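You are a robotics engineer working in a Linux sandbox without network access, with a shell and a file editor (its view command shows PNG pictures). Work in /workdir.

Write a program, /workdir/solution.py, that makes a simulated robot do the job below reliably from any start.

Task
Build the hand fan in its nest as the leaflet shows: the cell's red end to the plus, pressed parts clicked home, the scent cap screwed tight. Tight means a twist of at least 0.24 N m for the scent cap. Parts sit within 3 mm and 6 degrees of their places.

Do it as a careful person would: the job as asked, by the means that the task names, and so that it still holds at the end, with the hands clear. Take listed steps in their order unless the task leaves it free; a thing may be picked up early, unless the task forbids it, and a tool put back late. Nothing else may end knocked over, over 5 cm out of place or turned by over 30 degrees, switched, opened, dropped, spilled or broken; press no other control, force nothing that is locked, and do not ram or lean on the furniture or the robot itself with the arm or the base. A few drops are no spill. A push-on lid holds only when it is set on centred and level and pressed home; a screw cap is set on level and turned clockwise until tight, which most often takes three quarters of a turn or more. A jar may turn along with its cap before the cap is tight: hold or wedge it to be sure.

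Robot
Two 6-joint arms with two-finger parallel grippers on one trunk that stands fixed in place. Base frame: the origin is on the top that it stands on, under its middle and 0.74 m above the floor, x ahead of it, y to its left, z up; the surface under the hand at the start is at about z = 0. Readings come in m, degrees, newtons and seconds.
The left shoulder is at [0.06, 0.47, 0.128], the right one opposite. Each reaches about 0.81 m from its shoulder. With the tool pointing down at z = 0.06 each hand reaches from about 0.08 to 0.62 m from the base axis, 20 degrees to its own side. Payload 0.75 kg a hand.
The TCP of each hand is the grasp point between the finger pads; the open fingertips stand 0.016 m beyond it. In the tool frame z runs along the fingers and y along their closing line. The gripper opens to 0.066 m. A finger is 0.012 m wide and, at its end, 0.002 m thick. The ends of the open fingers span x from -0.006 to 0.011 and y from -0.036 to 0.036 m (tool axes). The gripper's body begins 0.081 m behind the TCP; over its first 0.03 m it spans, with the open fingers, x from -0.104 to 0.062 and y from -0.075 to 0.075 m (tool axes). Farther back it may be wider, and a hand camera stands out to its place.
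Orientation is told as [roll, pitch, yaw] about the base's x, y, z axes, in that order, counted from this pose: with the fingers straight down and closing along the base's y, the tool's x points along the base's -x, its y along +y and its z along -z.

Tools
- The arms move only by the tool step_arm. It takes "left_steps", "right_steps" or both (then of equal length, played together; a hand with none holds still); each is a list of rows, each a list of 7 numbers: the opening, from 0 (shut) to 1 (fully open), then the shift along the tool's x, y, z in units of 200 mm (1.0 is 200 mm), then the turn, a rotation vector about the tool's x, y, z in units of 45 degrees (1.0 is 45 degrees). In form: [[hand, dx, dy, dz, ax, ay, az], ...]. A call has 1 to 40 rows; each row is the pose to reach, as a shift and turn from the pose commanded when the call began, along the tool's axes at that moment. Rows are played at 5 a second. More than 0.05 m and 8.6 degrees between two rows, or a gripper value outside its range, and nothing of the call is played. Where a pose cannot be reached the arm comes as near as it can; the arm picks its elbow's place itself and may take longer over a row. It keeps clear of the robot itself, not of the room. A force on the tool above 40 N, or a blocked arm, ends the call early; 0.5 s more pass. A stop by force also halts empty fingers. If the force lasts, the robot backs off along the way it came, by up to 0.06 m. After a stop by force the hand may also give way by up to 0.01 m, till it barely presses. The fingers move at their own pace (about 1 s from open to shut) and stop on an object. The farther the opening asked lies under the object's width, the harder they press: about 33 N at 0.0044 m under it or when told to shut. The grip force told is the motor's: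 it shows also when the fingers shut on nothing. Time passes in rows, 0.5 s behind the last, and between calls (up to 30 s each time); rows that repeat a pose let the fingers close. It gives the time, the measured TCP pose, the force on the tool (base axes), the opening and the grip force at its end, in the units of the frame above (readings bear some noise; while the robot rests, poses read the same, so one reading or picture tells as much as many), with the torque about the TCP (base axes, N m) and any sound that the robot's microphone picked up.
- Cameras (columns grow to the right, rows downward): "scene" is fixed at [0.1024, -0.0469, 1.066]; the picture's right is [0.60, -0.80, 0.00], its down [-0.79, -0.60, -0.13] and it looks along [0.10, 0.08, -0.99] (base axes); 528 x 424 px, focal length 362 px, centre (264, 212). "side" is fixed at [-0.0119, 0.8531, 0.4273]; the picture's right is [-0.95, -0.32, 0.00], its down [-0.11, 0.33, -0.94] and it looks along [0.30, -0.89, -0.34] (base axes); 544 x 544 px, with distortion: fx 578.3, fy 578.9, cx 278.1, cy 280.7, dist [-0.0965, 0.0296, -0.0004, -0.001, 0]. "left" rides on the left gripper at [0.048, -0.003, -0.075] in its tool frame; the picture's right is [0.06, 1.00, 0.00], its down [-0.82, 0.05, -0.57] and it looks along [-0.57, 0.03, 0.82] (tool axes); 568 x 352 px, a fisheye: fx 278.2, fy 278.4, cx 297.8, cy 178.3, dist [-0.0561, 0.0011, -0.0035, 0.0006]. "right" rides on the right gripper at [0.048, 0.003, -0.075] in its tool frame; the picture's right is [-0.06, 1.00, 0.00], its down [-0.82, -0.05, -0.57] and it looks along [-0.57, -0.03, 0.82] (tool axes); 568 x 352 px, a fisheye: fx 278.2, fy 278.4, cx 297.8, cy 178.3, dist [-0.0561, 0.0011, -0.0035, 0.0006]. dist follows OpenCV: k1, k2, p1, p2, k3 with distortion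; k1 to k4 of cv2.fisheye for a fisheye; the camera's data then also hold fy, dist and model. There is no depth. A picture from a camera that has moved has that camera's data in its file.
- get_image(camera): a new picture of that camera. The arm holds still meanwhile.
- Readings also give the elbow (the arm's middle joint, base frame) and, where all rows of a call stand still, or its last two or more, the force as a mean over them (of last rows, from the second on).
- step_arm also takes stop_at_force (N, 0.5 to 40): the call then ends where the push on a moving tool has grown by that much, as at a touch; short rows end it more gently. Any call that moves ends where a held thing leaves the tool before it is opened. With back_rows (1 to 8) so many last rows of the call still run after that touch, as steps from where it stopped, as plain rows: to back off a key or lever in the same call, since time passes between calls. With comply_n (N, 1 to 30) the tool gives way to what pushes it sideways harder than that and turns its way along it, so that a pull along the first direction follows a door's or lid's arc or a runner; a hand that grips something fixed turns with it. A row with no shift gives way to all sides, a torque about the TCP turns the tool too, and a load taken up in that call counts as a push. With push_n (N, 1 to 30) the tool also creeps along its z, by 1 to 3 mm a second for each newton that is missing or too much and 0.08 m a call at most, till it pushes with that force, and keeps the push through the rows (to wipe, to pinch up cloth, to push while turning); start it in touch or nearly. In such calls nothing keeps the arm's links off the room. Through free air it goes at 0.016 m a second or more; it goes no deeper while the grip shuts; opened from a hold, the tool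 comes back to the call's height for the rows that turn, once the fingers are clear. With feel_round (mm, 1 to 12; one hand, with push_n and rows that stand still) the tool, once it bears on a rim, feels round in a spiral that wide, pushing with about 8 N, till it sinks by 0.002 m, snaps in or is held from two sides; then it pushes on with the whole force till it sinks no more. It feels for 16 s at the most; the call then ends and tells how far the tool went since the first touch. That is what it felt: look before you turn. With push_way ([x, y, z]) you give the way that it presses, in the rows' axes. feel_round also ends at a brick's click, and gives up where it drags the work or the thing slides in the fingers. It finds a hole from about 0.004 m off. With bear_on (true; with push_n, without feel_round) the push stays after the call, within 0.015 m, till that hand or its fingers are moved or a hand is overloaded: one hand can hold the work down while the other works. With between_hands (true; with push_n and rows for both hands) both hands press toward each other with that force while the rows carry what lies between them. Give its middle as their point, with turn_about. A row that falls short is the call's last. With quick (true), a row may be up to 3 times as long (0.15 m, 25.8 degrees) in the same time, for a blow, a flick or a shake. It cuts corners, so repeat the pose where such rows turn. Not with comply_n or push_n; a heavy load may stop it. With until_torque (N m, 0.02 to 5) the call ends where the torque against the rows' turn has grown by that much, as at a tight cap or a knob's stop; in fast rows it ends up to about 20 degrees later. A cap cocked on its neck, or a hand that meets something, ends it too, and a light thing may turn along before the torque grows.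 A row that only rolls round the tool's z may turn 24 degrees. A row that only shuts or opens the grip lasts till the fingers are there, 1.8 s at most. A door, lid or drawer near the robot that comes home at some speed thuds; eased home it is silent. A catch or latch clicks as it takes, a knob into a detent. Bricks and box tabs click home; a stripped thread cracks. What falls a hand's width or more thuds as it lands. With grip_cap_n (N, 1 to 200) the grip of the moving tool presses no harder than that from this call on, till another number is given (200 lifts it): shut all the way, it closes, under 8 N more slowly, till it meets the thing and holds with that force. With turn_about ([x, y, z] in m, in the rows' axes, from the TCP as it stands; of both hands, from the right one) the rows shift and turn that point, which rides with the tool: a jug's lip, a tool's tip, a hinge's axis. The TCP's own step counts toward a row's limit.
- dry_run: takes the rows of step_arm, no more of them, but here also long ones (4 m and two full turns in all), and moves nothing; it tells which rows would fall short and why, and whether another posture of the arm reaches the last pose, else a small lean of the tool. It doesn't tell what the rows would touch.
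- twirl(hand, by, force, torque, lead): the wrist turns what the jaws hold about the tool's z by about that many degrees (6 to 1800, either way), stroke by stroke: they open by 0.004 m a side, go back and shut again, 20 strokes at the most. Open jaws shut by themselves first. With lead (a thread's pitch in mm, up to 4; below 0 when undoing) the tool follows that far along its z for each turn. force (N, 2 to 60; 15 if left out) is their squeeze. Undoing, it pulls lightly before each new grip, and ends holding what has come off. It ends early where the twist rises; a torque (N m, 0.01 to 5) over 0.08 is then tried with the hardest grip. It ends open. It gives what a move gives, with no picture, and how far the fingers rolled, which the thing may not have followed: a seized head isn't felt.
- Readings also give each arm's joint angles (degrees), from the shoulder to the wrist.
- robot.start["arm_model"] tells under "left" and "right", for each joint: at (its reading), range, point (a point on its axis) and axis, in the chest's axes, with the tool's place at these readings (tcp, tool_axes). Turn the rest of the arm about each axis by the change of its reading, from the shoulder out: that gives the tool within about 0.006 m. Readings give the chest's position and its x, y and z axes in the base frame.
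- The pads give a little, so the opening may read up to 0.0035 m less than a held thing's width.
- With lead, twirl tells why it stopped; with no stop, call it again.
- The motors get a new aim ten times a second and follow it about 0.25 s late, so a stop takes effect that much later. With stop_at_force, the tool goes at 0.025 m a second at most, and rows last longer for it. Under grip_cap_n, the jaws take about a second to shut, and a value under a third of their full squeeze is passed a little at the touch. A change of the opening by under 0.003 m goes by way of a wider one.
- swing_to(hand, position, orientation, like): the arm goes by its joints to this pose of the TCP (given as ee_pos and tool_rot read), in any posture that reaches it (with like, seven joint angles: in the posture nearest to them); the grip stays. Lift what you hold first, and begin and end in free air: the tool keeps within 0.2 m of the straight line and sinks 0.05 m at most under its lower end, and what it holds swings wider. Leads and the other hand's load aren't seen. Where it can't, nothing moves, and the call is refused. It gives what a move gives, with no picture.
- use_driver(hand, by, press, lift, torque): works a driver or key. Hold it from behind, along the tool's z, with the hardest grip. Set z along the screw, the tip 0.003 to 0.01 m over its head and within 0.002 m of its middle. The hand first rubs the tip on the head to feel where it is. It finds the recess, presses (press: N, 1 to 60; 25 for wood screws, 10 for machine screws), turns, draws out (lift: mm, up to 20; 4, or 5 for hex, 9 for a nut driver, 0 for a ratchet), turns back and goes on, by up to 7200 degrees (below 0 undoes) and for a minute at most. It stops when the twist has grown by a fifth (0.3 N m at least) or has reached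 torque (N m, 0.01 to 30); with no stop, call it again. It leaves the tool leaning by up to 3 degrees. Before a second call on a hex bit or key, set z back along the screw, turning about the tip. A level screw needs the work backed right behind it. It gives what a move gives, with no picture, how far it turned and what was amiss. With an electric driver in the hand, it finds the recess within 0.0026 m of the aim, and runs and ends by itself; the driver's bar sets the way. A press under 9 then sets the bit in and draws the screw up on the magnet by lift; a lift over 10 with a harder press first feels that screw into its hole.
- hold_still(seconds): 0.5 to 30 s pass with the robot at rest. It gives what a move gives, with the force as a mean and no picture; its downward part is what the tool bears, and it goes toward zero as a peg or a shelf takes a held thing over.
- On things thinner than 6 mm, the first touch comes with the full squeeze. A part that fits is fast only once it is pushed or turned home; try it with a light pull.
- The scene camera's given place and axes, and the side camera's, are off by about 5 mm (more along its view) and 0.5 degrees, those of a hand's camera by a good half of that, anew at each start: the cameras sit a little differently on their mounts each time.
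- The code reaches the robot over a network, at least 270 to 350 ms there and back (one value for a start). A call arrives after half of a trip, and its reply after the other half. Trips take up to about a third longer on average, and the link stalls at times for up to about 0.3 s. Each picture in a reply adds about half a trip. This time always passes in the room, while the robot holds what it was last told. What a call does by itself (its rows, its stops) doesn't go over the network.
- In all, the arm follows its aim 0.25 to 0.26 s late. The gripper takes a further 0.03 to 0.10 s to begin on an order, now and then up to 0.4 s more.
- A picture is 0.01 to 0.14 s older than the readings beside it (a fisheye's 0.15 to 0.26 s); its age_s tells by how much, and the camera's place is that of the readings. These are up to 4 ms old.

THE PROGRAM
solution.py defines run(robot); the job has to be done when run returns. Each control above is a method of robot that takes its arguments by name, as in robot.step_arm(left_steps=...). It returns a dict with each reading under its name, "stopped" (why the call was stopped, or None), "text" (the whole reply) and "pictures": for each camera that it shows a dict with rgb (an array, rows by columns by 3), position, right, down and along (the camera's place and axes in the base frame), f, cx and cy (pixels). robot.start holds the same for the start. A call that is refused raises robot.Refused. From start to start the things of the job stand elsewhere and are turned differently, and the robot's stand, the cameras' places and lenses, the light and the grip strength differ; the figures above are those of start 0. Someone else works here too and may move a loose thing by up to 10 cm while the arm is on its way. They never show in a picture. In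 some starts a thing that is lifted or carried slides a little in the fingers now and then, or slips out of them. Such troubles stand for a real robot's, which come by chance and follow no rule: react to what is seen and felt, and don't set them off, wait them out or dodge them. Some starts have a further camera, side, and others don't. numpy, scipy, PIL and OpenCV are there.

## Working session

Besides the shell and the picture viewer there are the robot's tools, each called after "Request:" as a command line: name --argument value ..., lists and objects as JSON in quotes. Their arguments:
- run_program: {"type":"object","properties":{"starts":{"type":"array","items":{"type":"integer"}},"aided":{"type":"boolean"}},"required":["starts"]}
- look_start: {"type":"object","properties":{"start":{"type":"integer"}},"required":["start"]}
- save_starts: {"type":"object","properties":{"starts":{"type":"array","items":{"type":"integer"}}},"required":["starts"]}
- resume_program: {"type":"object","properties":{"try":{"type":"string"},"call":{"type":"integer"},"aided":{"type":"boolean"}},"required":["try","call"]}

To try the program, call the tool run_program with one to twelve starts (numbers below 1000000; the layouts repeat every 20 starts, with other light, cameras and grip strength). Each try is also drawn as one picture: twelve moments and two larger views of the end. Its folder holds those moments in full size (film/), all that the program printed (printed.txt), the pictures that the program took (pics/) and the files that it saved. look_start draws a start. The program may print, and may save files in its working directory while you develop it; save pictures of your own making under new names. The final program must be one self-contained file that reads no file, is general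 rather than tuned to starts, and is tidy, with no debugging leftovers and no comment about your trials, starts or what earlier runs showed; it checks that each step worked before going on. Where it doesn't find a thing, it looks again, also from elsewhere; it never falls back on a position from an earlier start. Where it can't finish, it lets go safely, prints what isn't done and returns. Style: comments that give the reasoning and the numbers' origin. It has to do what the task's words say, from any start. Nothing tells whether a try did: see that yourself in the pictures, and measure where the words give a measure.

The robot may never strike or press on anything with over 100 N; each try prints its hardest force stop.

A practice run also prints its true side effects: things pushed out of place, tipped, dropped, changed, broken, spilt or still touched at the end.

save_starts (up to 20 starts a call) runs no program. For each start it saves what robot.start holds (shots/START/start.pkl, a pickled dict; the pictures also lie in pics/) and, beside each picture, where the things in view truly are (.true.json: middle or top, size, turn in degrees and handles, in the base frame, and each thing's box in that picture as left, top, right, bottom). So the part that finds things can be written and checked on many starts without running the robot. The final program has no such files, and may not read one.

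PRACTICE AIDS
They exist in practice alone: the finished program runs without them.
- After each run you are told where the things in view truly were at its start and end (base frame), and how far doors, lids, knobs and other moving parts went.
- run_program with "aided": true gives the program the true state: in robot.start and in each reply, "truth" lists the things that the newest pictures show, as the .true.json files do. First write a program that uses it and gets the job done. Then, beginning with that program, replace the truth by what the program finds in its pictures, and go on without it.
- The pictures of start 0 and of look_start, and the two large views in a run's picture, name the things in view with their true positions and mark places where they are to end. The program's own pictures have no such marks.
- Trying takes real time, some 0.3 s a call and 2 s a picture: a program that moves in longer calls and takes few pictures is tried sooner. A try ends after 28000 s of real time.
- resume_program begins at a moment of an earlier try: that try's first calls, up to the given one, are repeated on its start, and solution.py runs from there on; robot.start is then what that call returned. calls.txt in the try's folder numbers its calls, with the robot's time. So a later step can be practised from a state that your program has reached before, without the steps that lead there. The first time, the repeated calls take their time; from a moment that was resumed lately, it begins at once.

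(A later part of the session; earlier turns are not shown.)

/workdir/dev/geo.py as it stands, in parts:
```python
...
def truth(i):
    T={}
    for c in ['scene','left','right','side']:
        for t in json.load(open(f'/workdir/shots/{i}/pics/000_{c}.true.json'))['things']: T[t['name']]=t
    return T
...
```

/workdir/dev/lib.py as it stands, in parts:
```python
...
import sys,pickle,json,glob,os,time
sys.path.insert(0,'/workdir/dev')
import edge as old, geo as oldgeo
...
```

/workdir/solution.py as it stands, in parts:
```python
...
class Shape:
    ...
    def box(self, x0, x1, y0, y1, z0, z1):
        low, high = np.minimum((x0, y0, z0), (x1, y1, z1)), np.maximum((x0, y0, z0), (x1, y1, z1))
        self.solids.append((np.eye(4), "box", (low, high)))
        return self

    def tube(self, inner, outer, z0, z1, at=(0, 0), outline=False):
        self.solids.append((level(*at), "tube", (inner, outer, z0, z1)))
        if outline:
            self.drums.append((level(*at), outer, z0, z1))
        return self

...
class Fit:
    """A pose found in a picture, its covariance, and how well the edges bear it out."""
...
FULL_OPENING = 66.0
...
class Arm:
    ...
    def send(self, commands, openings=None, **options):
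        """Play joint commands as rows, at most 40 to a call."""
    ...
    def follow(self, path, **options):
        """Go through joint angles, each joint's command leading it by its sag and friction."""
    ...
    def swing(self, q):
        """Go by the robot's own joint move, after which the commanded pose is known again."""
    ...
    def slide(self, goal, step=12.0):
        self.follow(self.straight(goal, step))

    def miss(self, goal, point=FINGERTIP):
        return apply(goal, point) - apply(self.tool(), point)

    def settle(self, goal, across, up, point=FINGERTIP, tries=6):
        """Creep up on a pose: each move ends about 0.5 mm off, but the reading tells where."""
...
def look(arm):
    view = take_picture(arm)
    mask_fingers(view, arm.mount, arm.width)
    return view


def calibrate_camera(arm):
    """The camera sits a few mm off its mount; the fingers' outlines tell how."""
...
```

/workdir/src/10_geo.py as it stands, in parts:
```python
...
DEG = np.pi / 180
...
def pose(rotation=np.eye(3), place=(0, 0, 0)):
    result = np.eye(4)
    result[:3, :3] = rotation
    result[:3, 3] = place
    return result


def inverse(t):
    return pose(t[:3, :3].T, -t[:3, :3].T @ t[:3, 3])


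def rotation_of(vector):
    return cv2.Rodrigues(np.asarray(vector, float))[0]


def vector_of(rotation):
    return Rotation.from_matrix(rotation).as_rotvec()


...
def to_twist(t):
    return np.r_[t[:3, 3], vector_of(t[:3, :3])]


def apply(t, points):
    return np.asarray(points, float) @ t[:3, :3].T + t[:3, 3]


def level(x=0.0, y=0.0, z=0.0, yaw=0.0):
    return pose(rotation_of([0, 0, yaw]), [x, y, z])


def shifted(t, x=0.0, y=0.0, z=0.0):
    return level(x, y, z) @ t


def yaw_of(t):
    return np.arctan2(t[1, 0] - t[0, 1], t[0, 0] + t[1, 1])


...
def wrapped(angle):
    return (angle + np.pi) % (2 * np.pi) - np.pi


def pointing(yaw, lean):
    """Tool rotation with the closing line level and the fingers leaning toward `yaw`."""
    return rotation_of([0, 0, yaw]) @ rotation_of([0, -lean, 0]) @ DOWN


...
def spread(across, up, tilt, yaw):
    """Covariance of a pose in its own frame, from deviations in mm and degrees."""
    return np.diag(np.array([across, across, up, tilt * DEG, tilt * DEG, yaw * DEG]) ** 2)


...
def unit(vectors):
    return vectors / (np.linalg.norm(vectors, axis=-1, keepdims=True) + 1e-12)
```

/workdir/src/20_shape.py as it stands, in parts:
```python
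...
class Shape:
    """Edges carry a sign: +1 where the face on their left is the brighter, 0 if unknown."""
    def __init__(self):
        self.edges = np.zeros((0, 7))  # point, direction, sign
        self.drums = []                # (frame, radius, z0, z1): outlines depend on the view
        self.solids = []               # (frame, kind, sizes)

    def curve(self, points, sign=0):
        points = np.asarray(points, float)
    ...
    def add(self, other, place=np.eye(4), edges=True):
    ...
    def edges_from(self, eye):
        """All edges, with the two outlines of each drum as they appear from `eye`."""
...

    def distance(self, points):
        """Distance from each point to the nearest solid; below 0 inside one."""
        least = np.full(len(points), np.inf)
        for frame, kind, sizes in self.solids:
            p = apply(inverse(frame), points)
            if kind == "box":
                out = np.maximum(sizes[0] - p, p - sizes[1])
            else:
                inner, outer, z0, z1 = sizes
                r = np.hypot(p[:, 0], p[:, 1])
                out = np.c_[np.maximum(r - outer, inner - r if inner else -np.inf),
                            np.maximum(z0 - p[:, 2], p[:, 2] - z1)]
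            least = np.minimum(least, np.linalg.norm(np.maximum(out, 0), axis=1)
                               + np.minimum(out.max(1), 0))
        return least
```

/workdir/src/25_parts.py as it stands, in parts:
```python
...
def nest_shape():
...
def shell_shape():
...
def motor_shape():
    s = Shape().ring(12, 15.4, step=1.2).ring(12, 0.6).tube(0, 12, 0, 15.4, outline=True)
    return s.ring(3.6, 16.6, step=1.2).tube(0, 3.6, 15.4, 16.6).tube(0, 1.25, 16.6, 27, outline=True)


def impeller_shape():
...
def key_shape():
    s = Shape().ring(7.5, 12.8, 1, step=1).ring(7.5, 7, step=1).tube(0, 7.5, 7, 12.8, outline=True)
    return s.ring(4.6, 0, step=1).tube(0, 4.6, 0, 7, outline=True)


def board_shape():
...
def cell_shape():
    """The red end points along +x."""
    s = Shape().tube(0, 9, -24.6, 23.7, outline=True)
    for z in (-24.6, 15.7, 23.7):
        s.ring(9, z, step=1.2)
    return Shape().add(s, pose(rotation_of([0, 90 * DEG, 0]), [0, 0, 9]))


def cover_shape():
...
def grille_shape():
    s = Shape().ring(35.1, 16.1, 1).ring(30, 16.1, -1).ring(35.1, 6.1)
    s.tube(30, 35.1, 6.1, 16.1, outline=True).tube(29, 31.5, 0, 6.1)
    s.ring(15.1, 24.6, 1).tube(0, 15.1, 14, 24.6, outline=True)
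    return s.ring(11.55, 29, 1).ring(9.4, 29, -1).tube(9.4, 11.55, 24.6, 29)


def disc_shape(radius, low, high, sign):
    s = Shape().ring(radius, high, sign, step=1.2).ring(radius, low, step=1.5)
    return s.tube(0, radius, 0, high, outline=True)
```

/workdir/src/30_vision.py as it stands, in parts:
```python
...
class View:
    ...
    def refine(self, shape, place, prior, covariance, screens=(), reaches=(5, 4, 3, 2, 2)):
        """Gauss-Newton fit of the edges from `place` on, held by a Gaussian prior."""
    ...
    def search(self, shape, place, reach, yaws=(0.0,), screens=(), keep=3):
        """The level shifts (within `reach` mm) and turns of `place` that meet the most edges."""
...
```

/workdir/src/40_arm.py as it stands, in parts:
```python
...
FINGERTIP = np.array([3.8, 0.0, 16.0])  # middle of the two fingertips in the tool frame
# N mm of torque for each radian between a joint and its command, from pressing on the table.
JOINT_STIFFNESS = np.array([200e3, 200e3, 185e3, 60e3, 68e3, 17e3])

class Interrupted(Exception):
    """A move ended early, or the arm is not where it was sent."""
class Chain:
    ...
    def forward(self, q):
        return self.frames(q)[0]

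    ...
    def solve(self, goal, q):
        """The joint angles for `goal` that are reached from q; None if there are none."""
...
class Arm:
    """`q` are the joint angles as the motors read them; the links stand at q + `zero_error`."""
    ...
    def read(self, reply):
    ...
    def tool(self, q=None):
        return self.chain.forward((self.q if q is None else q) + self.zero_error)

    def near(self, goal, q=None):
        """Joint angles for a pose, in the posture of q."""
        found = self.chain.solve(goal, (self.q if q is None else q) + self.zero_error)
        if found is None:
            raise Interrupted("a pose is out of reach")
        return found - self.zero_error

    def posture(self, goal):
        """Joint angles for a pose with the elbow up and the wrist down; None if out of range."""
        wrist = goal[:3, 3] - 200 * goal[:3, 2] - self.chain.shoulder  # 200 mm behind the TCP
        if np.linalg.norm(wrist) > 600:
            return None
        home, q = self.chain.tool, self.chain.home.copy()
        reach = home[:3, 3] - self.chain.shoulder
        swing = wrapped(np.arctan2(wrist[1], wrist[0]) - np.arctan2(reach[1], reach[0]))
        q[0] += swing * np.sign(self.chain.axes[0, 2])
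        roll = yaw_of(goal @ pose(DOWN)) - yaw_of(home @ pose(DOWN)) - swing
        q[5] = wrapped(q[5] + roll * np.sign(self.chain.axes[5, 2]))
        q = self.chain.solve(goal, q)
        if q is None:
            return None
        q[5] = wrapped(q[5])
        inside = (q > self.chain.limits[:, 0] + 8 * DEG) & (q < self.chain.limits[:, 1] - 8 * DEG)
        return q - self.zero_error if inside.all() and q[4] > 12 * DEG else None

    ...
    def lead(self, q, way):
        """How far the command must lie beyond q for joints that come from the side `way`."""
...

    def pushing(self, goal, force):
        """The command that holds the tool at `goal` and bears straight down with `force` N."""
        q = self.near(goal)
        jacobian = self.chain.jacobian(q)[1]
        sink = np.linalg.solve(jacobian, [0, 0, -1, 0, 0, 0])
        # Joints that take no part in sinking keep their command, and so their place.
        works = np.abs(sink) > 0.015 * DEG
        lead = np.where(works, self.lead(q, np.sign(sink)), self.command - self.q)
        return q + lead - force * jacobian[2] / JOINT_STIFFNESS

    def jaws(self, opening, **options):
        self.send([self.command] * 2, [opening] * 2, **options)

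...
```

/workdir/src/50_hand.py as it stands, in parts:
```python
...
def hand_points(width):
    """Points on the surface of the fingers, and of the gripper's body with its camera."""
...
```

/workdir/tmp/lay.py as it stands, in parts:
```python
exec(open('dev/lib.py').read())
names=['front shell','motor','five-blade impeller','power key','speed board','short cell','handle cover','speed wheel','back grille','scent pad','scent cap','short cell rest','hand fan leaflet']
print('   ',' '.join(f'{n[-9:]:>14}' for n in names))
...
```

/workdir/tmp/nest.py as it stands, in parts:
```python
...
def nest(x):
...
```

```bash
cd /workdir; python3 - <<'E'
s=open('src/40_arm.py').read()
old=s[s.index("    def pushing("):s.index("    def jaws(")]
new='''    def pushing(self, goal, force):
        """The command that holds the tool at `goal` and bears straight down with `force` N."""
        q = self.near(goal)
        jacobian = self.chain.jacobian(q)[1]
        sink = np.linalg.solve(jacobian, [0, 0, -1, 0, 0, 0])
        # Joints that take no part in sinking keep their command, and so their place.
        works = np.abs(sink) > 0.015 * DEG
        command = np.where(works, q + self.lead(q, np.sign(sink)), self.command)
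        return command - force * works * jacobian[2] / JOINT_STIFFNESS

'''
s=s.replace(old,new)
s=s.replace("JOINT_STIFFNESS = np.array([200e3, 200e3, 185e3,","JOINT_STIFFNESS = np.array([200e3, 200e3, 220e3,")
open('src/40_arm.py','w').write(s)
E
cat > src/27_catalogue.py <<'E'


class Part:
    """A part of the fan: how it looks, where it is held, and where it goes."""

    def __init__(self, name, shape, seat, entry, grip, width, grip_yaws=None, looks=0):
        self.name, self.shape = name, shape
        self.seat = level(seat[0], 0, seat[1])  # its pose in the shell's frame when it is home
        self.entry = entry                      # how far above the seat it first can touch
        self.grip = np.array([grip[0], 0, grip[1]])  # where the fingertips go
        self.width = width
        self.round = grip_yaws is None          # it may be held and seated at any turn
        self.grip_yaws = np.radians(range(0, 360, 15) if self.round else grip_yaws)
        self.looks = looks                      # turns in a circle that look alike; 0 for any
        self.place = None                       # where it lies on the bench
        self.fitted = False
        edges = shape.edges_from(np.array([1e3, 0, 0]))[:, :3]
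        self.points = edges[::len(edges) // 80 + 1]
        self.top = edges[:, 2].max()
        self.radius = np.hypot(edges[:, 0], edges[:, 1]).max()

    def yaws(self, step):
        """The turns to try when looking for it."""
        return np.radians(np.arange(0, 360 / self.looks, step) if self.looks else [0])

    def grasp(self, yaw, lean):
        """The tool's pose in the part's frame. A leaning fingertip's corner dips by 5 mm sin."""
        rotation = pointing(yaw, lean)
        return pose(rotation, self.grip + (0, 0, 5 * abs(np.sin(lean))) - rotation @ FINGERTIP)


def parts_of_the_fan():
    """In the leaflet's order."""
    return [
        Part("front shell", shell_shape(), (0, 0), 10, (-52, 20), 42, (0, 180), 1),
        Part("motor", motor_shape(), (0, 4), 9, (0, 10), 24),
        Part("five-blade impeller", impeller_shape(), (0, 21), 13, (0, 10), 23.4, looks=5),
        Part("power key", key_shape(), (-56, 12), 7, (0, 9), 15),
        Part("speed board", board_shape(), (-56, 25), 6, (0, 5), 12.7, (0, 90, 180, 270), 1),
        Part("short cell", cell_shape(), (-106, 19), 10, (0, 7), 18, (0, 180), 1),
        Part("handle cover", cover_shape(), (-89.5, 24.4), 9, (0, 8), 42, (0, 180), 1),
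        Part("speed wheel", disc_shape(9, 0.8, 10.3, 0), (-56, 44.5), 7, (0, 4), 18),
        Part("back grille", grille_shape(), (0, 28), 6, (0, 18), 30),
        Part("scent pad", disc_shape(8.5, 0.8, 9.3, 0), (0, 52), 5, (0, 5.5), 17),
        Part("scent cap", disc_shape(15, 1, 12, 0), (0, 52.6), 9, (0, 5), 30),
    ]
E
cat > src/60_site.py <<'E'


# --------------------------------------------------------------------------------------
# The site: what stands where, and how the arms' readings err.
# --------------------------------------------------------------------------------------

PLATE_TOP = 8.6  # the shell's head lies on the nest's plate


class Site:
    def __init__(self, robot):
        self.arms = [Arm(robot, "left"), Arm(robot, "right")]
        self.parts = parts_of_the_fan()
        self.nest = None
        self.fixtures = []   # (shape, pose) of what is neither a part nor the nest
        self.sightings = []  # (arm, joint angles, Fit in the camera's frame, is it the nest)

    def work(self):
        """The nest with the parts that are in it, in the shell's frame."""
        shape = Shape().add(nest_shape(), level(z=-PLATE_TOP))
        for part in self.parts:
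            if part.fitted:
                shape.add(part.shape, part.seat, edges=part.looks <= 1)
        return shape

    def work_place(self):
        return self.nest @ level(z=PLATE_TOP)

    def obstacles(self, without=None):
        loose = [(part.shape, part.place) for part in self.parts
                 if part.place is not None and part is not without]
        return loose + [(self.work(), self.work_place())] + self.fixtures

    def calibrate(self):
        """Find the joints' zero errors with which the nest stands still and all lies level."""
        noise = spread(0.7, 0.7, 0.25, 0.25)  # what zero errors alone do not explain

        def errors(x):
            zeros = {"left": x[:6], "right": x[6:12]}
            rows = [x[:12] / (2.5 * DEG)]
            for arm, q, fit, is_nest in self.sightings:
                seen = arm.chain.forward(q + zeros[arm.side]) @ arm.mount @ fit.place
                if is_nest:
                    expected, use = level(x[12], x[13], PLATE_TOP, x[14]), slice(0, 6)
                else:
                    expected, use = level(*seen[:2, 3], 0, yaw_of(seen)), slice(2, 5)
                root = np.linalg.cholesky((fit.covariance + noise)[use, use])
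                rows.append(np.linalg.solve(root, to_twist(inverse(expected) @ seen)[use]))
            return np.concatenate(rows)

        start = np.r_[self.arms[0].zero_error, self.arms[1].zero_error,
                      self.nest[:2, 3], yaw_of(self.nest)]
        result = least_squares(errors, start, x_scale=[DEG] * 12 + [3, 3, DEG],
                               loss="soft_l1", f_scale=2, max_nfev=12)
        self.arms[0].zero_error, self.arms[1].zero_error = result.x[:6], result.x[6:12]
        self.nest = level(*result.x[12:14], 0, result.x[14])
        return result


def clearance(points, obstacles):
    """The least distance from the points to the obstacles, counted up to 40 mm."""
    least = 40.0
    for shape, place in obstacles:
        local = apply(inverse(place), points)
        low, high = shape.bounds()
        local = local[((local > low - least) & (local < high + least)).all(1)]
        if len(local):
            least = min(least, shape.distance(local).min())
    return least


def find(view, shape, expected, covariance, reach=0.0, yaws=(0.0,), heights=(0.0,), screens=()):
    """The best fit of a shape near its expected pose in the base frame."""
    back = inverse(view.camera)
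    prior, screens = back @ expected, [(other, back @ place) for other, place in screens]
    fits = [view.refine(shape, prior, prior, covariance, screens)]
    for z in heights if reach else ():
        for start in view.search(shape, prior @ level(z=z), reach, yaws, screens):
            fits.append(view.refine(shape, start, start @ level(z=-z), covariance, screens))
    return max(fits, key=lambda fit: fit.support)


# --------------------------------------------------------------------------------------
# Ways through free air.
# --------------------------------------------------------------------------------------

CARRY_HEIGHT = 50.0  # nothing that lies loose on the bench is taller than 34 mm


def crossing(arm, q, goal, q_goal):
    """Joint angles along a straight line on which a held part stays level; None if out of reach."""
    start = arm.tool(q)
    turn = goal[:3, :3] @ start[:3, :3].T
    rough = (q_goal - q)[[0, 5]] @ np.sign(arm.chain.axes[[0, 5], 2])
    yaw = rough + wrapped(yaw_of(turn) - rough)
    rest = vector_of(rotation_of([0, 0, -yaw]) @ turn)
    shift = goal[:3, 3] - start[:3, 3]
    count = int(max(np.linalg.norm(shift) / 30, abs(yaw) / (7 * DEG),
                    np.linalg.norm(rest) / (5 * DEG))) + 1
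    path = [q]
    for part in np.arange(1, count + 1) / count:
        rotation = rotation_of([0, 0, yaw * part]) @ rotation_of(rest * part) @ start[:3, :3]
        q = arm.reach(pose(rotation, start[:3, 3] + shift * part), path[-1])
        if q is None:
            return None
        path.append(q)
    return path[1:] if np.abs(path[-1] - q_goal).max() < DEG else None


def route(arm, goal, obstacles, load=None):
    """Up, across and down to `goal`, as low as keeps 12 mm clear of everything."""
    points = np.vstack(hand_points(arm.opening) + (() if load is None else (load,)))
    start, q_goal = arm.tool(), arm.posture(goal)
    if q_goal is None:
        raise Interrupted("a pose is out of reach")

    def raised(place, height):
        return shifted(place, z=max(0, height - apply(place, points)[:, 2].min()))

    def drawn_in(place, distance):
        """The same pose, nearer to the shoulder, where the arm can go higher and turn freely."""
        out = (place[:3, 3] - arm.chain.shoulder)[:2]
        return shifted(place, *(-unit(out) * max(0, np.linalg.norm(out) - distance)))

    for distance, height in itertools.product((np.inf, 480, 380), CARRY_HEIGHT + np.arange(5) * 20):
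        first, last = raised(start, height), raised(goal, height)
        path = [arm.q]
        stops = [first, drawn_in(first, distance), drawn_in(last, distance), last, goal]
        for index, stop in enumerate(stops):
            q = arm.posture(stop) if index >= 2 else arm.reach(stop, path[-1])
            leg = None if q is None else crossing(arm, path[-1], stop, q)
            if leg is None or (0 < index < 4 and min(
                    clearance(apply(arm.tool(step), points), obstacles) for step in leg) < 12):
                break
            path += [step for step in leg if np.abs(step - path[-1]).max() > 1e-4]
        else:
            return path[1:] or path
    raise Interrupted("there is no free way for the hand")


def strain(arm, goal):
    """How awkward a pose is, with room to rise above it: 0 when easy, inf when out of reach."""
    q = arm.posture(shifted(goal, z=70))
    if q is None or arm.posture(goal) is None:
        return np.inf
    bend, roll = q[2] / DEG, abs(q[5]) / DEG
    # A stretched arm moves in jerks; a folded one brings the wrist close to its own base.
    if not 25 < bend < 150:
        return np.inf
    return max(0, (55 - bend) / 15) ** 2 + max(0, (bend - 130) / 15) ** 2 + (roll / 150) ** 4
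E
python3 - <<'E'
s=open('/workdir/src/20_shape.py').read()
s=s.replace('''    def distance(self, points):''','''    def bounds(self):
        """Opposite corners of a box around all solids."""
        if self.box_of[0] != len(self.solids):
            corners = []
            for frame, kind, sizes in self.solids:
                low, high = sizes if kind == "box" else ((-sizes[1], -sizes[1], sizes[2]),
                                                         (sizes[1], sizes[1], sizes[3]))
                corners += list(apply(frame, list(itertools.product(*zip(low, high)))))
            self.box_of = len(self.solids), np.min(corners, 0), np.max(corners, 0)
        return self.box_of[1:]

    def distance(self, points):''')
s=s.replace('''        self.solids = []               # (frame, kind, sizes)
''','''        self.solids = []               # (frame, kind, sizes)
        self.box_of = (0,)             # number of solids, and their bounds
''')
open('/workdir/src/20_shape.py','w').write(s)
s=open('/workdir/src/40_arm.py').read()
old=s[s.index("    def near("):s.index("    def posture(")]
new='''    def reach(self, goal, q):
        """Joint angles for a pose, in the posture of q; None if out of range."""
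        q = self.chain.solve(goal, q + self.zero_error)
        if q is None or (q < self.chain.limits[:, 0] + 5 * DEG).any() or (
                q > self.chain.limits[:, 1] - 5 * DEG).any():
            return None
        return q - self.zero_error

    def near(self, goal, q=None):
        q = self.reach(goal, self.q if q is None else q)
        if q is None:
            raise Interrupted("a pose is out of reach")
        return q

'''
s=s.replace(old,new)
s=s.replace("inside = (q > self.chain.limits[:, 0] + 8 * DEG) & (q < self.chain.limits[:, 1] - 8 * DEG)\n        return q - self.zero_error if inside.all() and q[4] > 12 * DEG else None",
"room = np.minimum(q - self.chain.limits[:, 0], self.chain.limits[:, 1] - q)\n        return q - self.zero_error if room.min() > 12 * DEG and q[4] > 12 * DEG else None")
open('/workdir/src/40_arm.py','w').write(s)
E
grep -n "sound\|click\|thud" runs/*/printed.txt | head
```

```text
(no output)
```

```bash
cd /workdir; sed -i 's/range(0, 360, 15) if self.round/range(0, 360, 20) if self.round/' src/27_catalogue.py
cat > src/70_handling.py <<'E'


# --------------------------------------------------------------------------------------
# Choosing a hand and a grasp.
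# --------------------------------------------------------------------------------------

LEANS = np.radians([0, 10, -10, 20, -20, 30])  # leaning the fingers lengthens the reach


def grasp_costs(arm, part, place, lean, obstacles):
    """For each way to hold a part at `place`: the arm's strain and the hand's want of room."""
    fingers, body = hand_points(part.width + 8)
    costs = []
    for yaw in part.grip_yaws:
        tool = place @ part.grasp(yaw, lean)
        cost = strain(arm, tool)
        if cost < np.inf:
            room = min(clearance(apply(tool, fingers), obstacles),
                       clearance(apply(tool, body), obstacles) - 12)
            cost += np.inf if room < -1.5 else (max(0, 8 - room) / 5) ** 2
        costs.append(cost)
    return np.array(costs)


def best_move(site, part, source, target, arms):
    """The cheapest (cost, arm, grasp, target) to take a part from one pose to another."""
    obstacles, best = site.obstacles(without=part), (np.inf, None, None, None)
    for lean, arm in itertools.product(LEANS, arms):
        base = (lean / (15 * DEG)) ** 2
        if base >= best[0]:
            break
        picks = grasp_costs(arm, part, source, lean, obstacles)
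        if base + picks.min() >= best[0]:
            continue
        drops = grasp_costs(arm, part, target, lean, obstacles)
        i, j = (picks.argmin(), drops.argmin()) if part.round else [(picks + drops).argmin()] * 2
        if base + picks[i] + drops[j] < best[0]:
            turned = target @ level(yaw=part.grip_yaws[j] - part.grip_yaws[i])
            best = base + picks[i] + drops[j], arm, part.grasp(part.grip_yaws[i], lean), turned
    return best


def travel(site, arm, goal, part=None, held=None):
    load = None if held is None else apply(held, part.points)
    obstacles = site.obstacles(without=None if held is None else part)
    arm.follow(route(arm, goal, obstacles, load))


def aimed(arm, target, yaw, lean, distance):
    """The tool pose from which the camera has `target` in the middle of its picture."""
    rotation = pointing(yaw, lean)
    return pose(rotation, target - rotation @ apply(arm.mount, (0, 0, distance)))


def park(site, arm):
    travel(site, arm, pose(pointing(0, 0), (250, 440 * arm.sign, 200)))


def sight_nest(site, arm, count=4):
    """Look at the nest from several sides; the differences show the joints' zero errors."""
    middle = apply(site.nest, (-50, 0, 10))
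    out = np.arctan2(*(middle - arm.chain.shoulder)[1::-1])
    for turn, distance in ((0, 230), (-55, 170), (55, 170), (0, 150))[:count]:
        goals = [aimed(arm, middle, out + turn * DEG, lean * DEG, distance + back)
                 for back in (0, 50, 100) for lean in (-15, 0, 15, 25)]
        goals = [goal for goal in goals if strain(arm, shifted(goal, z=-40)) < 2
                 and apply(goal, FINGERTIP)[2] > 60
                 and clearance(apply(goal, np.vstack(hand_points(arm.opening))), site.obstacles()) > 25]
        if not goals:
            continue
        travel(site, arm, goals[0])
        view = look(arm)
        known = any(sighting[0] is arm for sighting in site.sightings)
        fit = find(view, site.work(), site.work_place(), spread(10, 8, 3, 3), 14 if known else 35,
                   np.radians([0] if known else [-4, 0, 4]), (0,) if known else (-16, -8, 0, 8, 16))
        note("nest", arm, view, site.work(), fit, site.work_place())
        if fit.support > 0.55:
            site.sightings.append((arm, arm.q.copy(), fit, True))
            result = site.calibrate()
            print("  zero", np.degrees(result.x[:12]), site.nest[:2, 3], np.abs(result.fun[12:]).max())


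def measure(site, arm, part, reach):
    """Where a part lies on the bench, from where the hand is now; None if it is not there."""
    view = look(arm)
    yaws = part.yaws(8) if reach > 20 else (0.0,)
    fit = find(view, part.shape, part.place, spread(6, 1.5, 0.7, 6), reach, yaws)
    note(part.name, arm, view, part.shape, fit, part.place)
    return view.camera @ fit.place if fit.support > 0.55 else None


def pick(site, arm, part, grasp):
    """Take a part up; returns its pose in the tool frame."""
    rise = max(part.top - part.grip[2] + 18, 35)
    arm.opening = min(part.width + 16, FULL_OPENING)
    travel(site, arm, shifted(part.place @ grasp, z=rise), part)
    for reach, height in ((22, part.top - part.grip[2] + 5), (5, 0)):
        place = measure(site, arm, part, reach)
        if place is None:
            raise Interrupted("the part is not where it was")
        if part.round:  # keep the hand's turn, whichever way the part's own x axis points now
            grasp = level(yaw=yaw_of(part.place) - yaw_of(place)) @ grasp
        part.place = place
        arm.slide(shifted(place @ grasp, z=height))
        arm.settle(shifted(place @ grasp, z=height), 1.0, 0.7)
    held = inverse(arm.tool()) @ part.place
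    print("  miss", arm.miss(part.place @ grasp))
    arm.jaws(0.0, grip_cap_n=25)
    print("  width", arm.width, arm.squeeze)
    held = shifted(held, y=-apply(held, part.grip)[1])
    arm.slide(shifted(arm.tool(), z=15))
    return in_hand(arm, look(arm), part, held, spread(1, 1, 1, 2))


def in_hand(arm, view, part, held, covariance):
    fit = find(view, part.shape, arm.tool() @ held, covariance)
    note(part.name + " held", arm, view, part.shape, fit, arm.tool() @ held)
    return arm.mount @ fit.place


def aim(site, arm, part, held, seat):
    """One look at the held part and the work: the part's pose in the hand, and the tool's goal."""
    view = look(arm)
    held = in_hand(arm, view, part, held, spread(0.7, 0.5, 0.7, 1))
    fit = find(view, site.work(), site.work_place(), spread(2, 1.5, 0.5, 0.5), 5,
               screens=[(part.shape, arm.tool() @ held)])
    note("work", arm, view, site.work(), fit, site.work_place())
    target = view.camera @ fit.place @ seat
    if part.round:
        target = target @ level(yaw=yaw_of(inverse(target) @ arm.tool() @ held))
    return held, target @ inverse(held)
E
cat > dev/h.py <<'E'


import pickle, os, time
VIEWS = []
LAYOUTS = @@LAYOUTS@@
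class Counting:
    def __init__(s, robot, n=0):
        s._r, s.n, s.start, s.Refused = robot, n, robot.start, robot.Refused
    def __getattr__(s, k):
        f = getattr(s._r, k)
        def g(**kw):
            s.n += 1
            r = f(**kw)
            extra = [l for l in r.get("text", "").splitlines() if ": " in l and l.split(":")[0].replace("left_","").replace("right_","") not in KNOWN]
            if (extra or r.get("stopped")) and k != "get_image": print("   [%d]" % s.n, k, r.get("stopped"), extra)
            return r
        return g
KNOWN = {"time","ee_pos","tool_rot","force","torque","width","grasp_force","joint angles","elbow","chest position","chest axes","mean force"}
def note(name, arm, view, shape, fit, expected):
    d = to_twist(inverse(expected) @ view.camera @ fit.place) * [1,1,1,57.3,57.3,57.3]
    VIEWS.append(dict(name=name, side=arm.side, rgb=view.rgb, lens=view.lens.__dict__, usable=np.packbits(view.usable), camera=view.camera, place=fit.place, q=arm.q.copy(), mount=arm.mount, width=arm.width, expected=expected, call=arm.robot.n))
    print("  v%d %s %s sup %.2f n %d" % (len(VIEWS)-1, arm.side[0], name, fit.support, fit.count), d, np.sqrt(np.diag(fit.covariance))*[1,1,1,57.3,57.3,57.3])
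def dump(site, tag, **more):
    st = dict(arms=[{k: v for k, v in a.__dict__.items() if k not in ("robot", "reply", "chain")} for a in site.arms],
              parts=[(p.place, p.fitted, p.seat) for p in site.parts], nest=site.nest, start={k: v for k, v in site.start0.items() if k != "pictures"},
              fixtures=[(s.solids, p) for s, p in site.fixtures], n=site.arms[0].robot.n, more=more,
              sightings=[(a.side, q, f.__dict__, n) for a, q, f, n in site.sightings])
    pickle.dump(st, open("state_%s.pkl" % tag, "wb")); print("== checkpoint", tag, "call", st["n"])
def load(robot, path):
    st = pickle.load(open(path, "rb")); r = Counting(robot, st["n"]); r.start = st["start"]
    site = Site(r); site.start0 = st["start"]
    for a, d in zip(site.arms, st["arms"]): a.__dict__.update(d)
    for p, (place, fitted, seat) in zip(site.parts, st["parts"]):
        p.place, p.fitted = place, fitted
    site.nest = st["nest"]
    for solids, p in st["fixtures"]:
        s = Shape(); s.solids = solids; site.fixtures.append((s, p))
    site.sightings = [(site.arms[side == "right"], q, Fit(**f), n) for side, q, f, n in st["sightings"]]
    return site, st["more"]
def aided_site(robot):
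    r = Counting(robot); site = Site(r); site.start0 = robot.start
    tr = robot.start["truth"]; tr = tr["things"] if isinstance(tr, dict) else tr
    T = min(LAYOUTS, key=lambda L: sum(np.hypot(L[t["name"]][0] - t["centre"][0], L[t["name"]][1] - t["centre"][1]) for t in tr if t["name"] in L))
    def at(n, d=90): return level(T[n][0]*1000, T[n][1]*1000, 0, (T[n][2]+d)*DEG)
    for p in site.parts: p.place = at(p.name, 0 if "impeller" in p.name else 90)
    site.parts[0].place = site.parts[0].place @ level(52.5)
    x, y = T["three-blade propeller"][:2]; site.nest = level(x*1000+21, y*1000+409)
    leaf = Shape().box(-2, 2, -212, 212, 0, 328)
    site.fixtures = [(leaf, at("hand fan leaflet") @ pose(rotation_of([0, 36*DEG, 0]), [-96, 0, 0])),
                     (Shape().tube(0, 52, 0, 40).tube(0, 25, 0, 900), np.eye(4)),
                     (Shape().box(-21, 21, -21, 21, 0, 8), at("short cell rest")),
                     (Shape().tube(0, 56, 0, 20), at("three-blade propeller"))]
    for a in site.arms:
        a.swing(a.posture(pose(pointing(0, 0), [250, 440*a.sign, 200])))
        print("camera", calibrate_camera(a))
    for a in site.arms:
        sight_nest(site, a); park(site, a)
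    return site
def probe(arm, goal, top, low, limit=22, step=1.0):
    """goal: tool pose at the seat"""
    for z in np.arange(top, low, -step):
        if z > 0: arm.slide(shifted(goal, z=z))if z == top else arm.send([arm.pushing(shifted(goal, z=z), 0)]*3)
        else: arm.send([arm.pushing(shifted(goal, z=z), 0)]*3)
        print("    cmd %.1f" % z, -arm.miss(goal), arm.force, "w %.1f" % arm.width)
        if arm.force[2] > limit: break
def run(robot):
    np.set_printoptions(suppress=True, linewidth=190, precision=2)
    try: main(robot)
    finally: pickle.dump(VIEWS, open("views.pkl", "wb"))
E
cat > dev/mk.py <<'E'
import sys,glob
sys.path.insert(0,'/workdir/dev');import geo
L=[{n:(t['centre'][0],t['centre'][1],t['yaw']) for n,t in geo.truth(i).items()} for i in range(20)]
s=''.join(open(f).read() for f in sorted(glob.glob('/workdir/src/[1-8]*.py')))
s+=open('/workdir/dev/h.py').read().replace('@@LAYOUTS@@',repr(L))+open('/workdir/dev/exp.py').read()
open('/workdir/solution.py','w').write(s);compile(s,'s','exec')
E
cat > dev/exp.py <<'E'
def step(site, k, low=-12, limit=20):
    part = site.parts[k]; t=time.time()
    cost, arm, grasp, target = best_move(site, part, part.place, site.work_place() @ shifted(part.seat, z=part.entry/2), site.arms)
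    print("##", part.name, cost, arm and arm.side, time.time()-t)
    for other in site.arms:
        if other is not arm and abs(other.tool()[1, 3]) < 400: park(site, other)
    held = pick(site, arm, part, grasp)
    travel(site, arm, shifted(target @ inverse(held), z=part.entry/2 + 14), part, held)
    held, goal = aim(site, arm, part, held, part.seat)
    arm.settle(shifted(goal, z=part.entry + 3), 0.8, 1)
    held, goal = aim(site, arm, part, held, part.seat)
    print("  settled", arm.settle(shifted(goal, z=part.entry + 3), 0.4, 1, tries=10))
    dump(site, "above%d" % k, side=arm.side, held=held, goal=goal)
    probe(arm, goal, part.entry + 2, low, limit)
    arm.slide(shifted(arm.tool(), z=0.3))
    aim(site, arm, part, held, part.seat)
    arm.jaws(part.width + 8)
    arm.slide(shifted(goal, z=25))
    view = look(arm)
    fit = find(view, site.work(), site.work_place(), spread(2, 1.5, 0.5, 0.5), 5, screens=[(part.shape, goal @ held)])
    note("work", arm, view, site.work(), fit, site.work_place())
    fit2 = find(view, part.shape, view.camera @ fit.place @ part.seat, spread(1, 3, 2, 2), 3, part.yaws(8) if part.round else (0,), heights=(-3,0,3,6), screens=[(site.work(), view.camera @ fit.place)])
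    note("seated", arm, view, part.shape, fit2, view.camera @ fit.place @ part.seat)
    part.place, part.fitted = None, True
    dump(site, "done%d" % k)
def main(robot):
    print(os.getcwd(), os.path.exists("/workdir/src"))
    site = aided_site(robot); dump(site, "cal")
    for k in (0, 1): step(site, k)
E
python3 dev/mk.py
```

```text
(no output)
```

Request:
run_program --starts '[9]' --aided true

```text
start 9: the program ran to its end; ended at 251 s after 184 calls; force stops 0; side effects: none; picture: runs/011_start9/film.png
truly, at the start (base frame, m): front shell middle [0.147, 0.288, 0.017], turned -159.0 degrees; power key middle [0.172, 0.159, 0.006], turned 163.0 degrees; speed board middle [0.425, 0.206, 0.014], turned 32.0 degrees; scent pad middle [0.128, -0.226, 0.005], turned 64.0 degrees; motor middle [0.331, 0.216, 0.014], turned -30.0 degrees; five-blade impeller middle [0.189, 0.045, 0.008], turned -148.0 degrees; short cell middle [0.24, -0.129, 0.009], turned 74.0 degrees; handle cover middle [0.33, -0.175, 0.01], turned -93.0 degrees; speed wheel middle [0.132, -0.057, 0.006], turned 111.0 degrees; back grille middle [0.312, -0.291, 0.015], turned 87.0 degrees; scent cap middle [0.169, -0.358, 0.007], turned -110.0 degrees; hand fan leaflet middle [0.489, -0.06, 0.133], turned -90.0 degrees; short cell rest middle [0.22, -0.175, 0.004], turned 0.0 degrees; three-blade propeller middle [0.284, -0.469, 0.01], turned -70.0 degrees
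truly, at the end (base frame, m): front shell middle [0.247, -0.06, 0.027], turned -90.0 degrees; power key middle [0.172, 0.159, 0.006], turned 163.0 degrees; speed board middle [0.425, 0.206, 0.014], turned 32.0 degrees; scent pad middle [0.128, -0.226, 0.005], turned 64.0 degrees; motor middle [0.3, -0.06, 0.03], turned -50.0 degrees; five-blade impeller middle [0.189, 0.045, 0.008], turned -148.0 degrees; short cell middle [0.24, -0.129, 0.009], turned 74.0 degrees; handle cover middle [0.33, -0.175, 0.01], turned -93.0 degrees; speed wheel middle [0.132, -0.057, 0.006], turned 111.0 degrees; back grille middle [0.312, -0.291, 0.015], turned 87.0 degrees; scent cap middle [0.169, -0.358, 0.007], turned -110.0 degrees; short cell rest middle [0.22, -0.175, 0.004], turned 0.0 degrees; hand fan leaflet middle [0.489, -0.06, 0.133], turned -90.0 degrees; three-blade propeller middle [0.284, -0.469, 0.01], turned -70.0 degrees; speed knob middle [0.18, -0.5, 0.007], turned -90.0 degrees; battery lid middle [0.175, -0.585, 0.009], turned -88.0 degrees
urn about the tool's z of: [180.0, -160.0]"]
    cmd -1.0 [ 0.37 -0.52  2.39] [-0.9   2.44  7.26] w 22.7
   [168] step_arm None ["left joints allow a turn about the tool's z of: [180.0, -160.0]"]
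    cmd -2.0 [ 0.37 -0.52  2.39] [-0.28  0.82  9.91] w 22.7
   [169] step_arm None ["left joints allow a turn about the tool's z of: [180.0, -160.0]"]
    cmd -3.0 [ 0.39 -0.54  2.38] [ 1.94 -4.42 11.97] w 22.7
   [170] step_arm None ["left joints allow a turn about the tool's z of: [180.0, -160.0]"]
    cmd -4.0 [ 0.44 -0.57  2.36] [ 1.91 -3.41 13.15] w 22.7
   [171] step_arm None ["left joints allow a turn about the tool's z of: [180.0, -160.0]"]
    cmd -5.0 [ 0.44 -0.57  2.36] [ 1.24 -2.63 13.68] w 22.7
   [172] step_arm None ["left joints allow a turn about the tool's z of: [180.0, -160.0]"]
    cmd -6.0 [ 0.44 -0.57  2.36] [-2.38  6.97 11.5 ] w 22.7
   [173] step_arm None ["left joints allow a turn about the tool's z of: [180.0, -160.0]"]
    cmd -7.0 [ 0.47 -0.59  2.35] [-0.57  2.48 13.59] w 22.7
   [174] step_arm None ["left joints allow a turn about the tool's z of: [180.0, -160.0]"]
    cmd -8.0 [ 0.47 -0.59  2.35] [-3.21  7.67 13.61] w 22.7
   [175] step_arm None ["left joints allow a turn about the tool's z of: [180.0, -160.0]"]
    cmd -9.0 [ 0.47 -0.59  2.25] [-2.89  7.18 14.47] w 22.7
   [176] step_arm None ["left joints allow a turn about the tool's z of: [180.0, -160.0]"]
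    cmd -10.0 [ 0.47 -0.69  2.15] [-2.15  5.38 15.55] w 22.7
   [177] step_arm None ["left joints allow a turn about the tool's z of: [180.0, -160.0]"]
    cmd -11.0 [ 0.6  -0.8   1.94] [-2.62  6.55 15.63] w 22.7
   [178] step_arm None ["left joints allow a turn about the tool's z of: [180.0, -160.0]"]
   [179] step_arm None ["left joints allow a turn about the tool's z of: [180.0, -160.0]"]
  v26 l motor held sup 0.74 n 89 [ 0.01  0.03  0.2  -0.32  0.21  0.  ] [0.14 0.33 0.33 0.46 0.45 1.  ]
  v27 l work sup 0.68 n 503 [ 0.51 -0.47  1.74 -0.18 -0.29  0.31] [0.05 0.06 0.07 0.07 0.08 0.06]
   [181] step_arm None ["left joints allow a turn about the tool's z of: [180.0, -160.0]"]
   [182] step_arm None ["left joints allow a turn about the tool's z of: [180.0, -160.0]"]
   [183] step_arm None ["left joints allow a turn about the tool's z of: [180.0, -160.0]"]
  v28 l work sup 0.72 n 573 [-0.24  0.28  1.13 -0.07 -0.06  0.12] [0.04 0.05 0.08 0.1  0.09 0.07]
  v29 l seated sup 0.94 n 118 [-0.07  0.09  2.4  -0.6   0.28 -0.08] [0.24 0.29 0.42 0.65 0.6  1.99]
== checkpoint done1 call 184
```

```bash
cd /workdir; grep -v "joints allow a turn about the tool's z of: \[[-0-9., ]*\]\"\]$" runs/011_start9/printed.txt | cut -c1-220; grep -i "sound\|click" runs/011_start9/printed.txt; sed -i 's/KNOWN = {"time",/KNOWN = {"left joints allow a turn about the tool'"'"'s z of","right joints allow a turn about the tool'"'"'s z of","time",/' dev/h.py
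```

```text
/workdir/runs/011_start9 True
camera 1.0
camera 0.8981481481481481
  v0 l nest sup 0.76 n 309 [-0.04 -6.6   1.85  0.61 -2.99 -1.18] [0.11 0.17 0.25 0.17 0.19 0.12]
  zero [-0.94 -0.19  0.13  2.81  0.41  0.17  0.    0.    0.    0.    0.   -0.  ] [299.65 -64.42] 0.8687098066455641
  v1 l nest sup 0.82 n 305 [ 0.2  -0.41 -0.63 -0.19 -0.57  0.04] [0.11 0.18 0.34 0.17 0.15 0.1 ]
  zero [ 0.   -0.35  0.26  3.13  0.74 -0.36  0.    0.   -0.   -0.    0.   -0.  ] [287.77 -67.55] 0.5236865119687794
  v2 l nest sup 0.82 n 375 [ 0.11 -0.43 -0.38 -0.11  0.19  0.07] [0.08 0.07 0.15 0.17 0.1  0.05]
  zero [ 0.   -0.29  0.13  3.04  0.84 -0.17 -0.    0.   -0.   -0.    0.    0.  ] [288.43 -67.46] 0.7072084901877755
  v3 l nest sup 0.75 n 279 [-0.09 -0.18 -0.01  0.09  0.09 -0.03] [0.12 0.13 0.2  0.16 0.16 0.1 ]
  zero [ 0.   -0.32  0.19  3.03  0.78 -0.17 -0.    0.    0.   -0.    0.   -0.  ] [288.48 -67.51] 0.794787170459369
  v4 r nest sup 0.80 n 301 [12.71  7.93  0.5   0.1  -0.54  2.24] [0.13 0.12 0.26 0.24 0.2  0.09]
  zero [-1.24 -0.32  0.18  3.03  0.78 -0.14 -0.26 -0.06  0.07  0.62  0.29  0.59] [300.11 -62.43] 0.803747140008902
  v5 r nest sup 0.82 n 374 [ 0.6   1.1   1.07 -0.16  0.24  0.34] [0.06 0.06 0.12 0.17 0.09 0.05]
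  zero [-1.28 -0.39  0.31  3.03  0.74 -0.19 -0.17 -0.21  0.46  0.59 -0.21  0.86] [300.3  -61.98] 0.8640406742802583
  v6 r nest sup 0.89 n 282 [ 0.44 -0.18  0.25 -0.39  0.26  0.04] [0.08 0.07 0.15 0.22 0.12 0.08]
  zero [-1.28 -0.47  0.44  3.03  0.69 -0.24 -0.08 -0.25  0.56  0.58 -0.39  1.03] [300.14 -61.67] 0.9562643834509605
  v7 r nest sup 0.82 n 251 [-0.33 -0.15 -0.14  0.09 -0.25 -0.13] [0.09 0.13 0.25 0.23 0.17 0.09]
  zero [-1.22 -0.46  0.43  3.03  0.69 -0.23 -0.07 -0.29  0.61  0.63 -0.36  1.06] [299.6  -61.93] 0.9385634249622544
== checkpoint cal call 46
## front shell 2.254120235854707 left 0.13915538787841797
  v8 l front shell sup 0.86 n 578 [ 0.98 -3.76 -1.06  0.03  0.16  0.3 ] [0.09 0.07 0.09 0.16 0.09 0.04]
  v9 l front shell sup 0.85 n 572 [ 0.06  0.24  0.49  0.02 -0.05  0.03] [0.08 0.06 0.07 0.14 0.07 0.04]
  miss [-0.16  0.7   0.04]
  width 41.2 23.0
  v10 l front shell held sup 0.81 n 457 [ 0.87 -0.01  0.55  0.16 -0.34 -0.09] [0.08 0.07 0.07 0.15 0.06 0.04]
  v11 l front shell held sup 0.70 n 461 [-0.19 -0.02 -0.41 -0.23  0.42  0.05] [0.09 0.09 0.08 0.16 0.08 0.04]
  v12 l work sup 0.95 n 41 [-0.24 -0.04  0.14 -0.02 -0.05  0.03] [1.74 0.28 0.39 0.49 0.32 0.17]
  v13 l front shell held sup 0.71 n 461 [ 0.01 -0.04  0.11 -0.07 -0.07 -0.  ] [0.1  0.09 0.09 0.16 0.08 0.04]
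  v14 l work sup 0.95 n 41 [ 0.22 -0.08  0.32 -0.05 -0.1   0.02] [1.13 0.28 0.38 0.48 0.31 0.18]
  settled True
== checkpoint above0 call 79
    cmd 12.0 [-0.24 -0.61 13.39] [ 1.  -2.2 -2.9] w 41.2
    cmd 11.0 [-0.36 -2.79 11.8 ] [ 1.32 -3.04  2.35] w 41.2
    cmd 10.0 [-0.66 -2.68 10.6 ] [ 1.18 -3.13  2.79] w 41.2
    cmd 9.0 [-0.65 -2.47  9.6 ] [ 1.14 -3.    2.66] w 41.2
    cmd 8.0 [-0.79 -2.25  7.92] [ 1.35 -2.86  3.02] w 41.2
    cmd 7.0 [-0.79 -2.14  7.62] [ 0.82 -2.06  3.06] w 41.2
    cmd 6.0 [-0.53 -1.56  6.78] [ 2.14 -6.34  6.59] w 41.2
    cmd 5.0 [-0.43 -1.46  6.58] [ 1.29 -2.67  6.41] w 41.2
    cmd 4.0 [-0.43 -1.35  6.48] [-0.71  5.33  5.89] w 41.2
    cmd 3.0 [-0.33 -1.25  6.38] [-0.44  3.78  6.76] w 41.2
    cmd 2.0 [-0.14 -1.02  5.58] [0.42 1.03 7.34] w 41.2
    cmd 1.0 [-0.13 -1.12  4.69] [0.59 0.64 6.69] w 41.2
    cmd 0.0 [-0.13 -1.01  3.89] [0.76 0.76 6.84] w 41.2
    cmd -1.0 [-0.03 -0.91  3.39] [1.2  0.98 7.2 ] w 41.2
    cmd -2.0 [ 0.08 -1.01  3.29] [ 0.73 -1.38 10.09] w 41.2
    cmd -3.0 [ 0.18 -1.01  3.19] [-0.1   2.37  9.68] w 41.2
    cmd -4.0 [ 0.18 -0.91  3.09] [-0.19  0.75 11.21] w 41.2
    cmd -5.0 [ 0.28 -0.91  2.99] [ 0.68 -0.56 12.66] w 41.2
    cmd -6.0 [ 0.28 -0.91  2.89] [ 0.41 -0.09 13.02] w 41.2
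    cmd -7.0 [ 0.28 -0.8   2.89] [ 0.3  -0.75 14.51] w 41.2
    cmd -8.0 [ 0.29 -0.83  2.79] [-0.1  -0.58 15.69] w 41.2
    cmd -9.0 [-0.34 -0.6   1.11] [ 0.23 -1.48 15.39] w 41.2
    cmd -10.0 [-0.34 -0.62  1.11] [ 0.81 -2.23 16.51] w 41.2
    cmd -11.0 [-0.34 -0.62  1.11] [ 0.55 -1.62 16.88] w 41.2
  v15 l front shell held sup 0.73 n 460 [-0.35  0.2  -0.53  0.27  0.69  0.01] [0.09 0.08 0.08 0.16 0.08 0.05]
  v16 l work sup 0.97 n 40 [-0.27 -0.08  0.45 -0.05  0.03  0.03] [1.45 0.28 0.36 0.46 0.29 0.17]
  v17 l work sup 0.86 n 78 [-0.37 -0.11  0.31  0.1  -0.16 -0.05] [0.37 0.12 0.23 0.29 0.2  0.12]
  v18 l seated sup 0.87 n 555 [ 0.23 -0.49  0.42 -0.41  0.71 -0.04] [0.1  0.08 0.1  0.17 0.1  0.04]
== checkpoint done0 call 110
## motor 1.5635811275396658 left 0.6042478084564209
  v19 l motor sup 0.74 n 137 [-1.96  1.53  0.51  0.    0.11 -0.12] [0.16 0.31 0.47 0.58 0.57 5.99]
  v20 l motor sup 0.78 n 137 [-0.19 -0.07 -0.3  -0.22  0.07  0.03] [0.14 0.31 0.4  0.53 0.5  6.  ]
  miss [ 1.01 -0.39  0.66]
  width 22.700000000000003 23.4
  v21 l motor held sup 0.74 n 90 [-0.19 -0.79  1.22 -0.46 -0.03  0.  ] [0.19 0.49 0.48 0.61 0.55 2.  ]
  v22 l motor held sup 0.78 n 89 [ 0.02 -0.04 -0.17  0.07  0.13  0.  ] [0.15 0.33 0.33 0.45 0.46 1.  ]
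  v23 l work sup 0.67 n 562 [ 0.48 -0.27  0.97  0.42 -0.03  0.23] [0.05 0.06 0.1  0.1  0.09 0.06]
  v24 l motor held sup 0.75 n 89 [ 0.04 -0.12 -0.13 -0.07 -0.   -0.  ] [0.14 0.33 0.33 0.46 0.45 1.  ]
  v25 l work sup 0.62 n 534 [ 0.13 -0.15  1.15  0.31  0.16  0.26] [0.04 0.06 0.08 0.1  0.09 0.06]
  settled False
== checkpoint above1 call 154
    cmd 11.0 [ 0.84 -1.67 11.08] [  5.9 -14.5  -1.5] w 22.7
    cmd 10.0 [ 0.49 -0.22  7.29] [-0.19  0.33  1.56] w 22.7
    cmd 9.0 [ 0.39 -0.12  6.99] [-1.55  3.98  1.41] w 22.7
    cmd 8.0 [ 0.3  -0.12  6.79] [-1.34  3.28  1.68] w 22.7
    cmd 7.0 [ 0.53 -0.54  6.59] [-0.47  1.13  2.13] w 22.7
    cmd 6.0 [ 0.46 -0.65  5.78] [ 0.54 -1.51  2.74] w 22.7
    cmd 5.0 [ 0.36 -0.65  5.38] [ 0.86 -1.71  3.34] w 22.7
    cmd 4.0 [ 0.47 -0.85  4.78] [ 0.55 -1.4   3.28] w 22.7
    cmd 3.0 [ 0.48 -0.95  4.38] [ 0.8  -1.66  3.54] w 22.7
    cmd 2.0 [ 0.29 -0.84  3.38] [ 1.27 -2.49  3.67] w 22.7
   [165] step_arm None ["left joints allow a turn about the tool's z of: [180.0, -160.0]", 'heard: snap']
    cmd 1.0 [ 0.37 -0.52  2.49] [-3.13  8.1   3.48] w 22.7
    cmd 0.0 [ 0.37 -0.52  2.39] [-1.33  3.98  6.05] w 22.7
    cmd -1.0 [ 0.37 -0.52  2.39] [-0.9   2.44  7.26] w 22.7
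    cmd -2.0 [ 0.37 -0.52  2.39] [-0.28  0.82  9.91] w 22.7
    cmd -3.0 [ 0.39 -0.54  2.38] [ 1.94 -4.42 11.97] w 22.7
    cmd -4.0 [ 0.44 -0.57  2.36] [ 1.91 -3.41 13.15] w 22.7
    cmd -5.0 [ 0.44 -0.57  2.36] [ 1.24 -2.63 13.68] w 22.7
    cmd -6.0 [ 0.44 -0.57  2.36] [-2.38  6.97 11.5 ] w 22.7
    cmd -7.0 [ 0.47 -0.59  2.35] [-0.57  2.48 13.59] w 22.7
    cmd -8.0 [ 0.47 -0.59  2.35] [-3.21  7.67 13.61] w 22.7
    cmd -9.0 [ 0.47 -0.59  2.25] [-2.89  7.18 14.47] w 22.7
    cmd -10.0 [ 0.47 -0.69  2.15] [-2.15  5.38 15.55] w 22.7
    cmd -11.0 [ 0.6  -0.8   1.94] [-2.62  6.55 15.63] w 22.7
  v26 l motor held sup 0.74 n 89 [ 0.01  0.03  0.2  -0.32  0.21  0.  ] [0.14 0.33 0.33 0.46 0.45 1.  ]
  v27 l work sup 0.68 n 503 [ 0.51 -0.47  1.74 -0.18 -0.29  0.31] [0.05 0.06 0.07 0.07 0.08 0.06]
  v28 l work sup 0.72 n 573 [-0.24  0.28  1.13 -0.07 -0.06  0.12] [0.04 0.05 0.08 0.1  0.09 0.07]
  v29 l seated sup 0.94 n 118 [-0.07  0.09  2.4  -0.6   0.28 -0.08] [0.24 0.29 0.42 0.65 0.6  1.99]
== checkpoint done1 call 184
```

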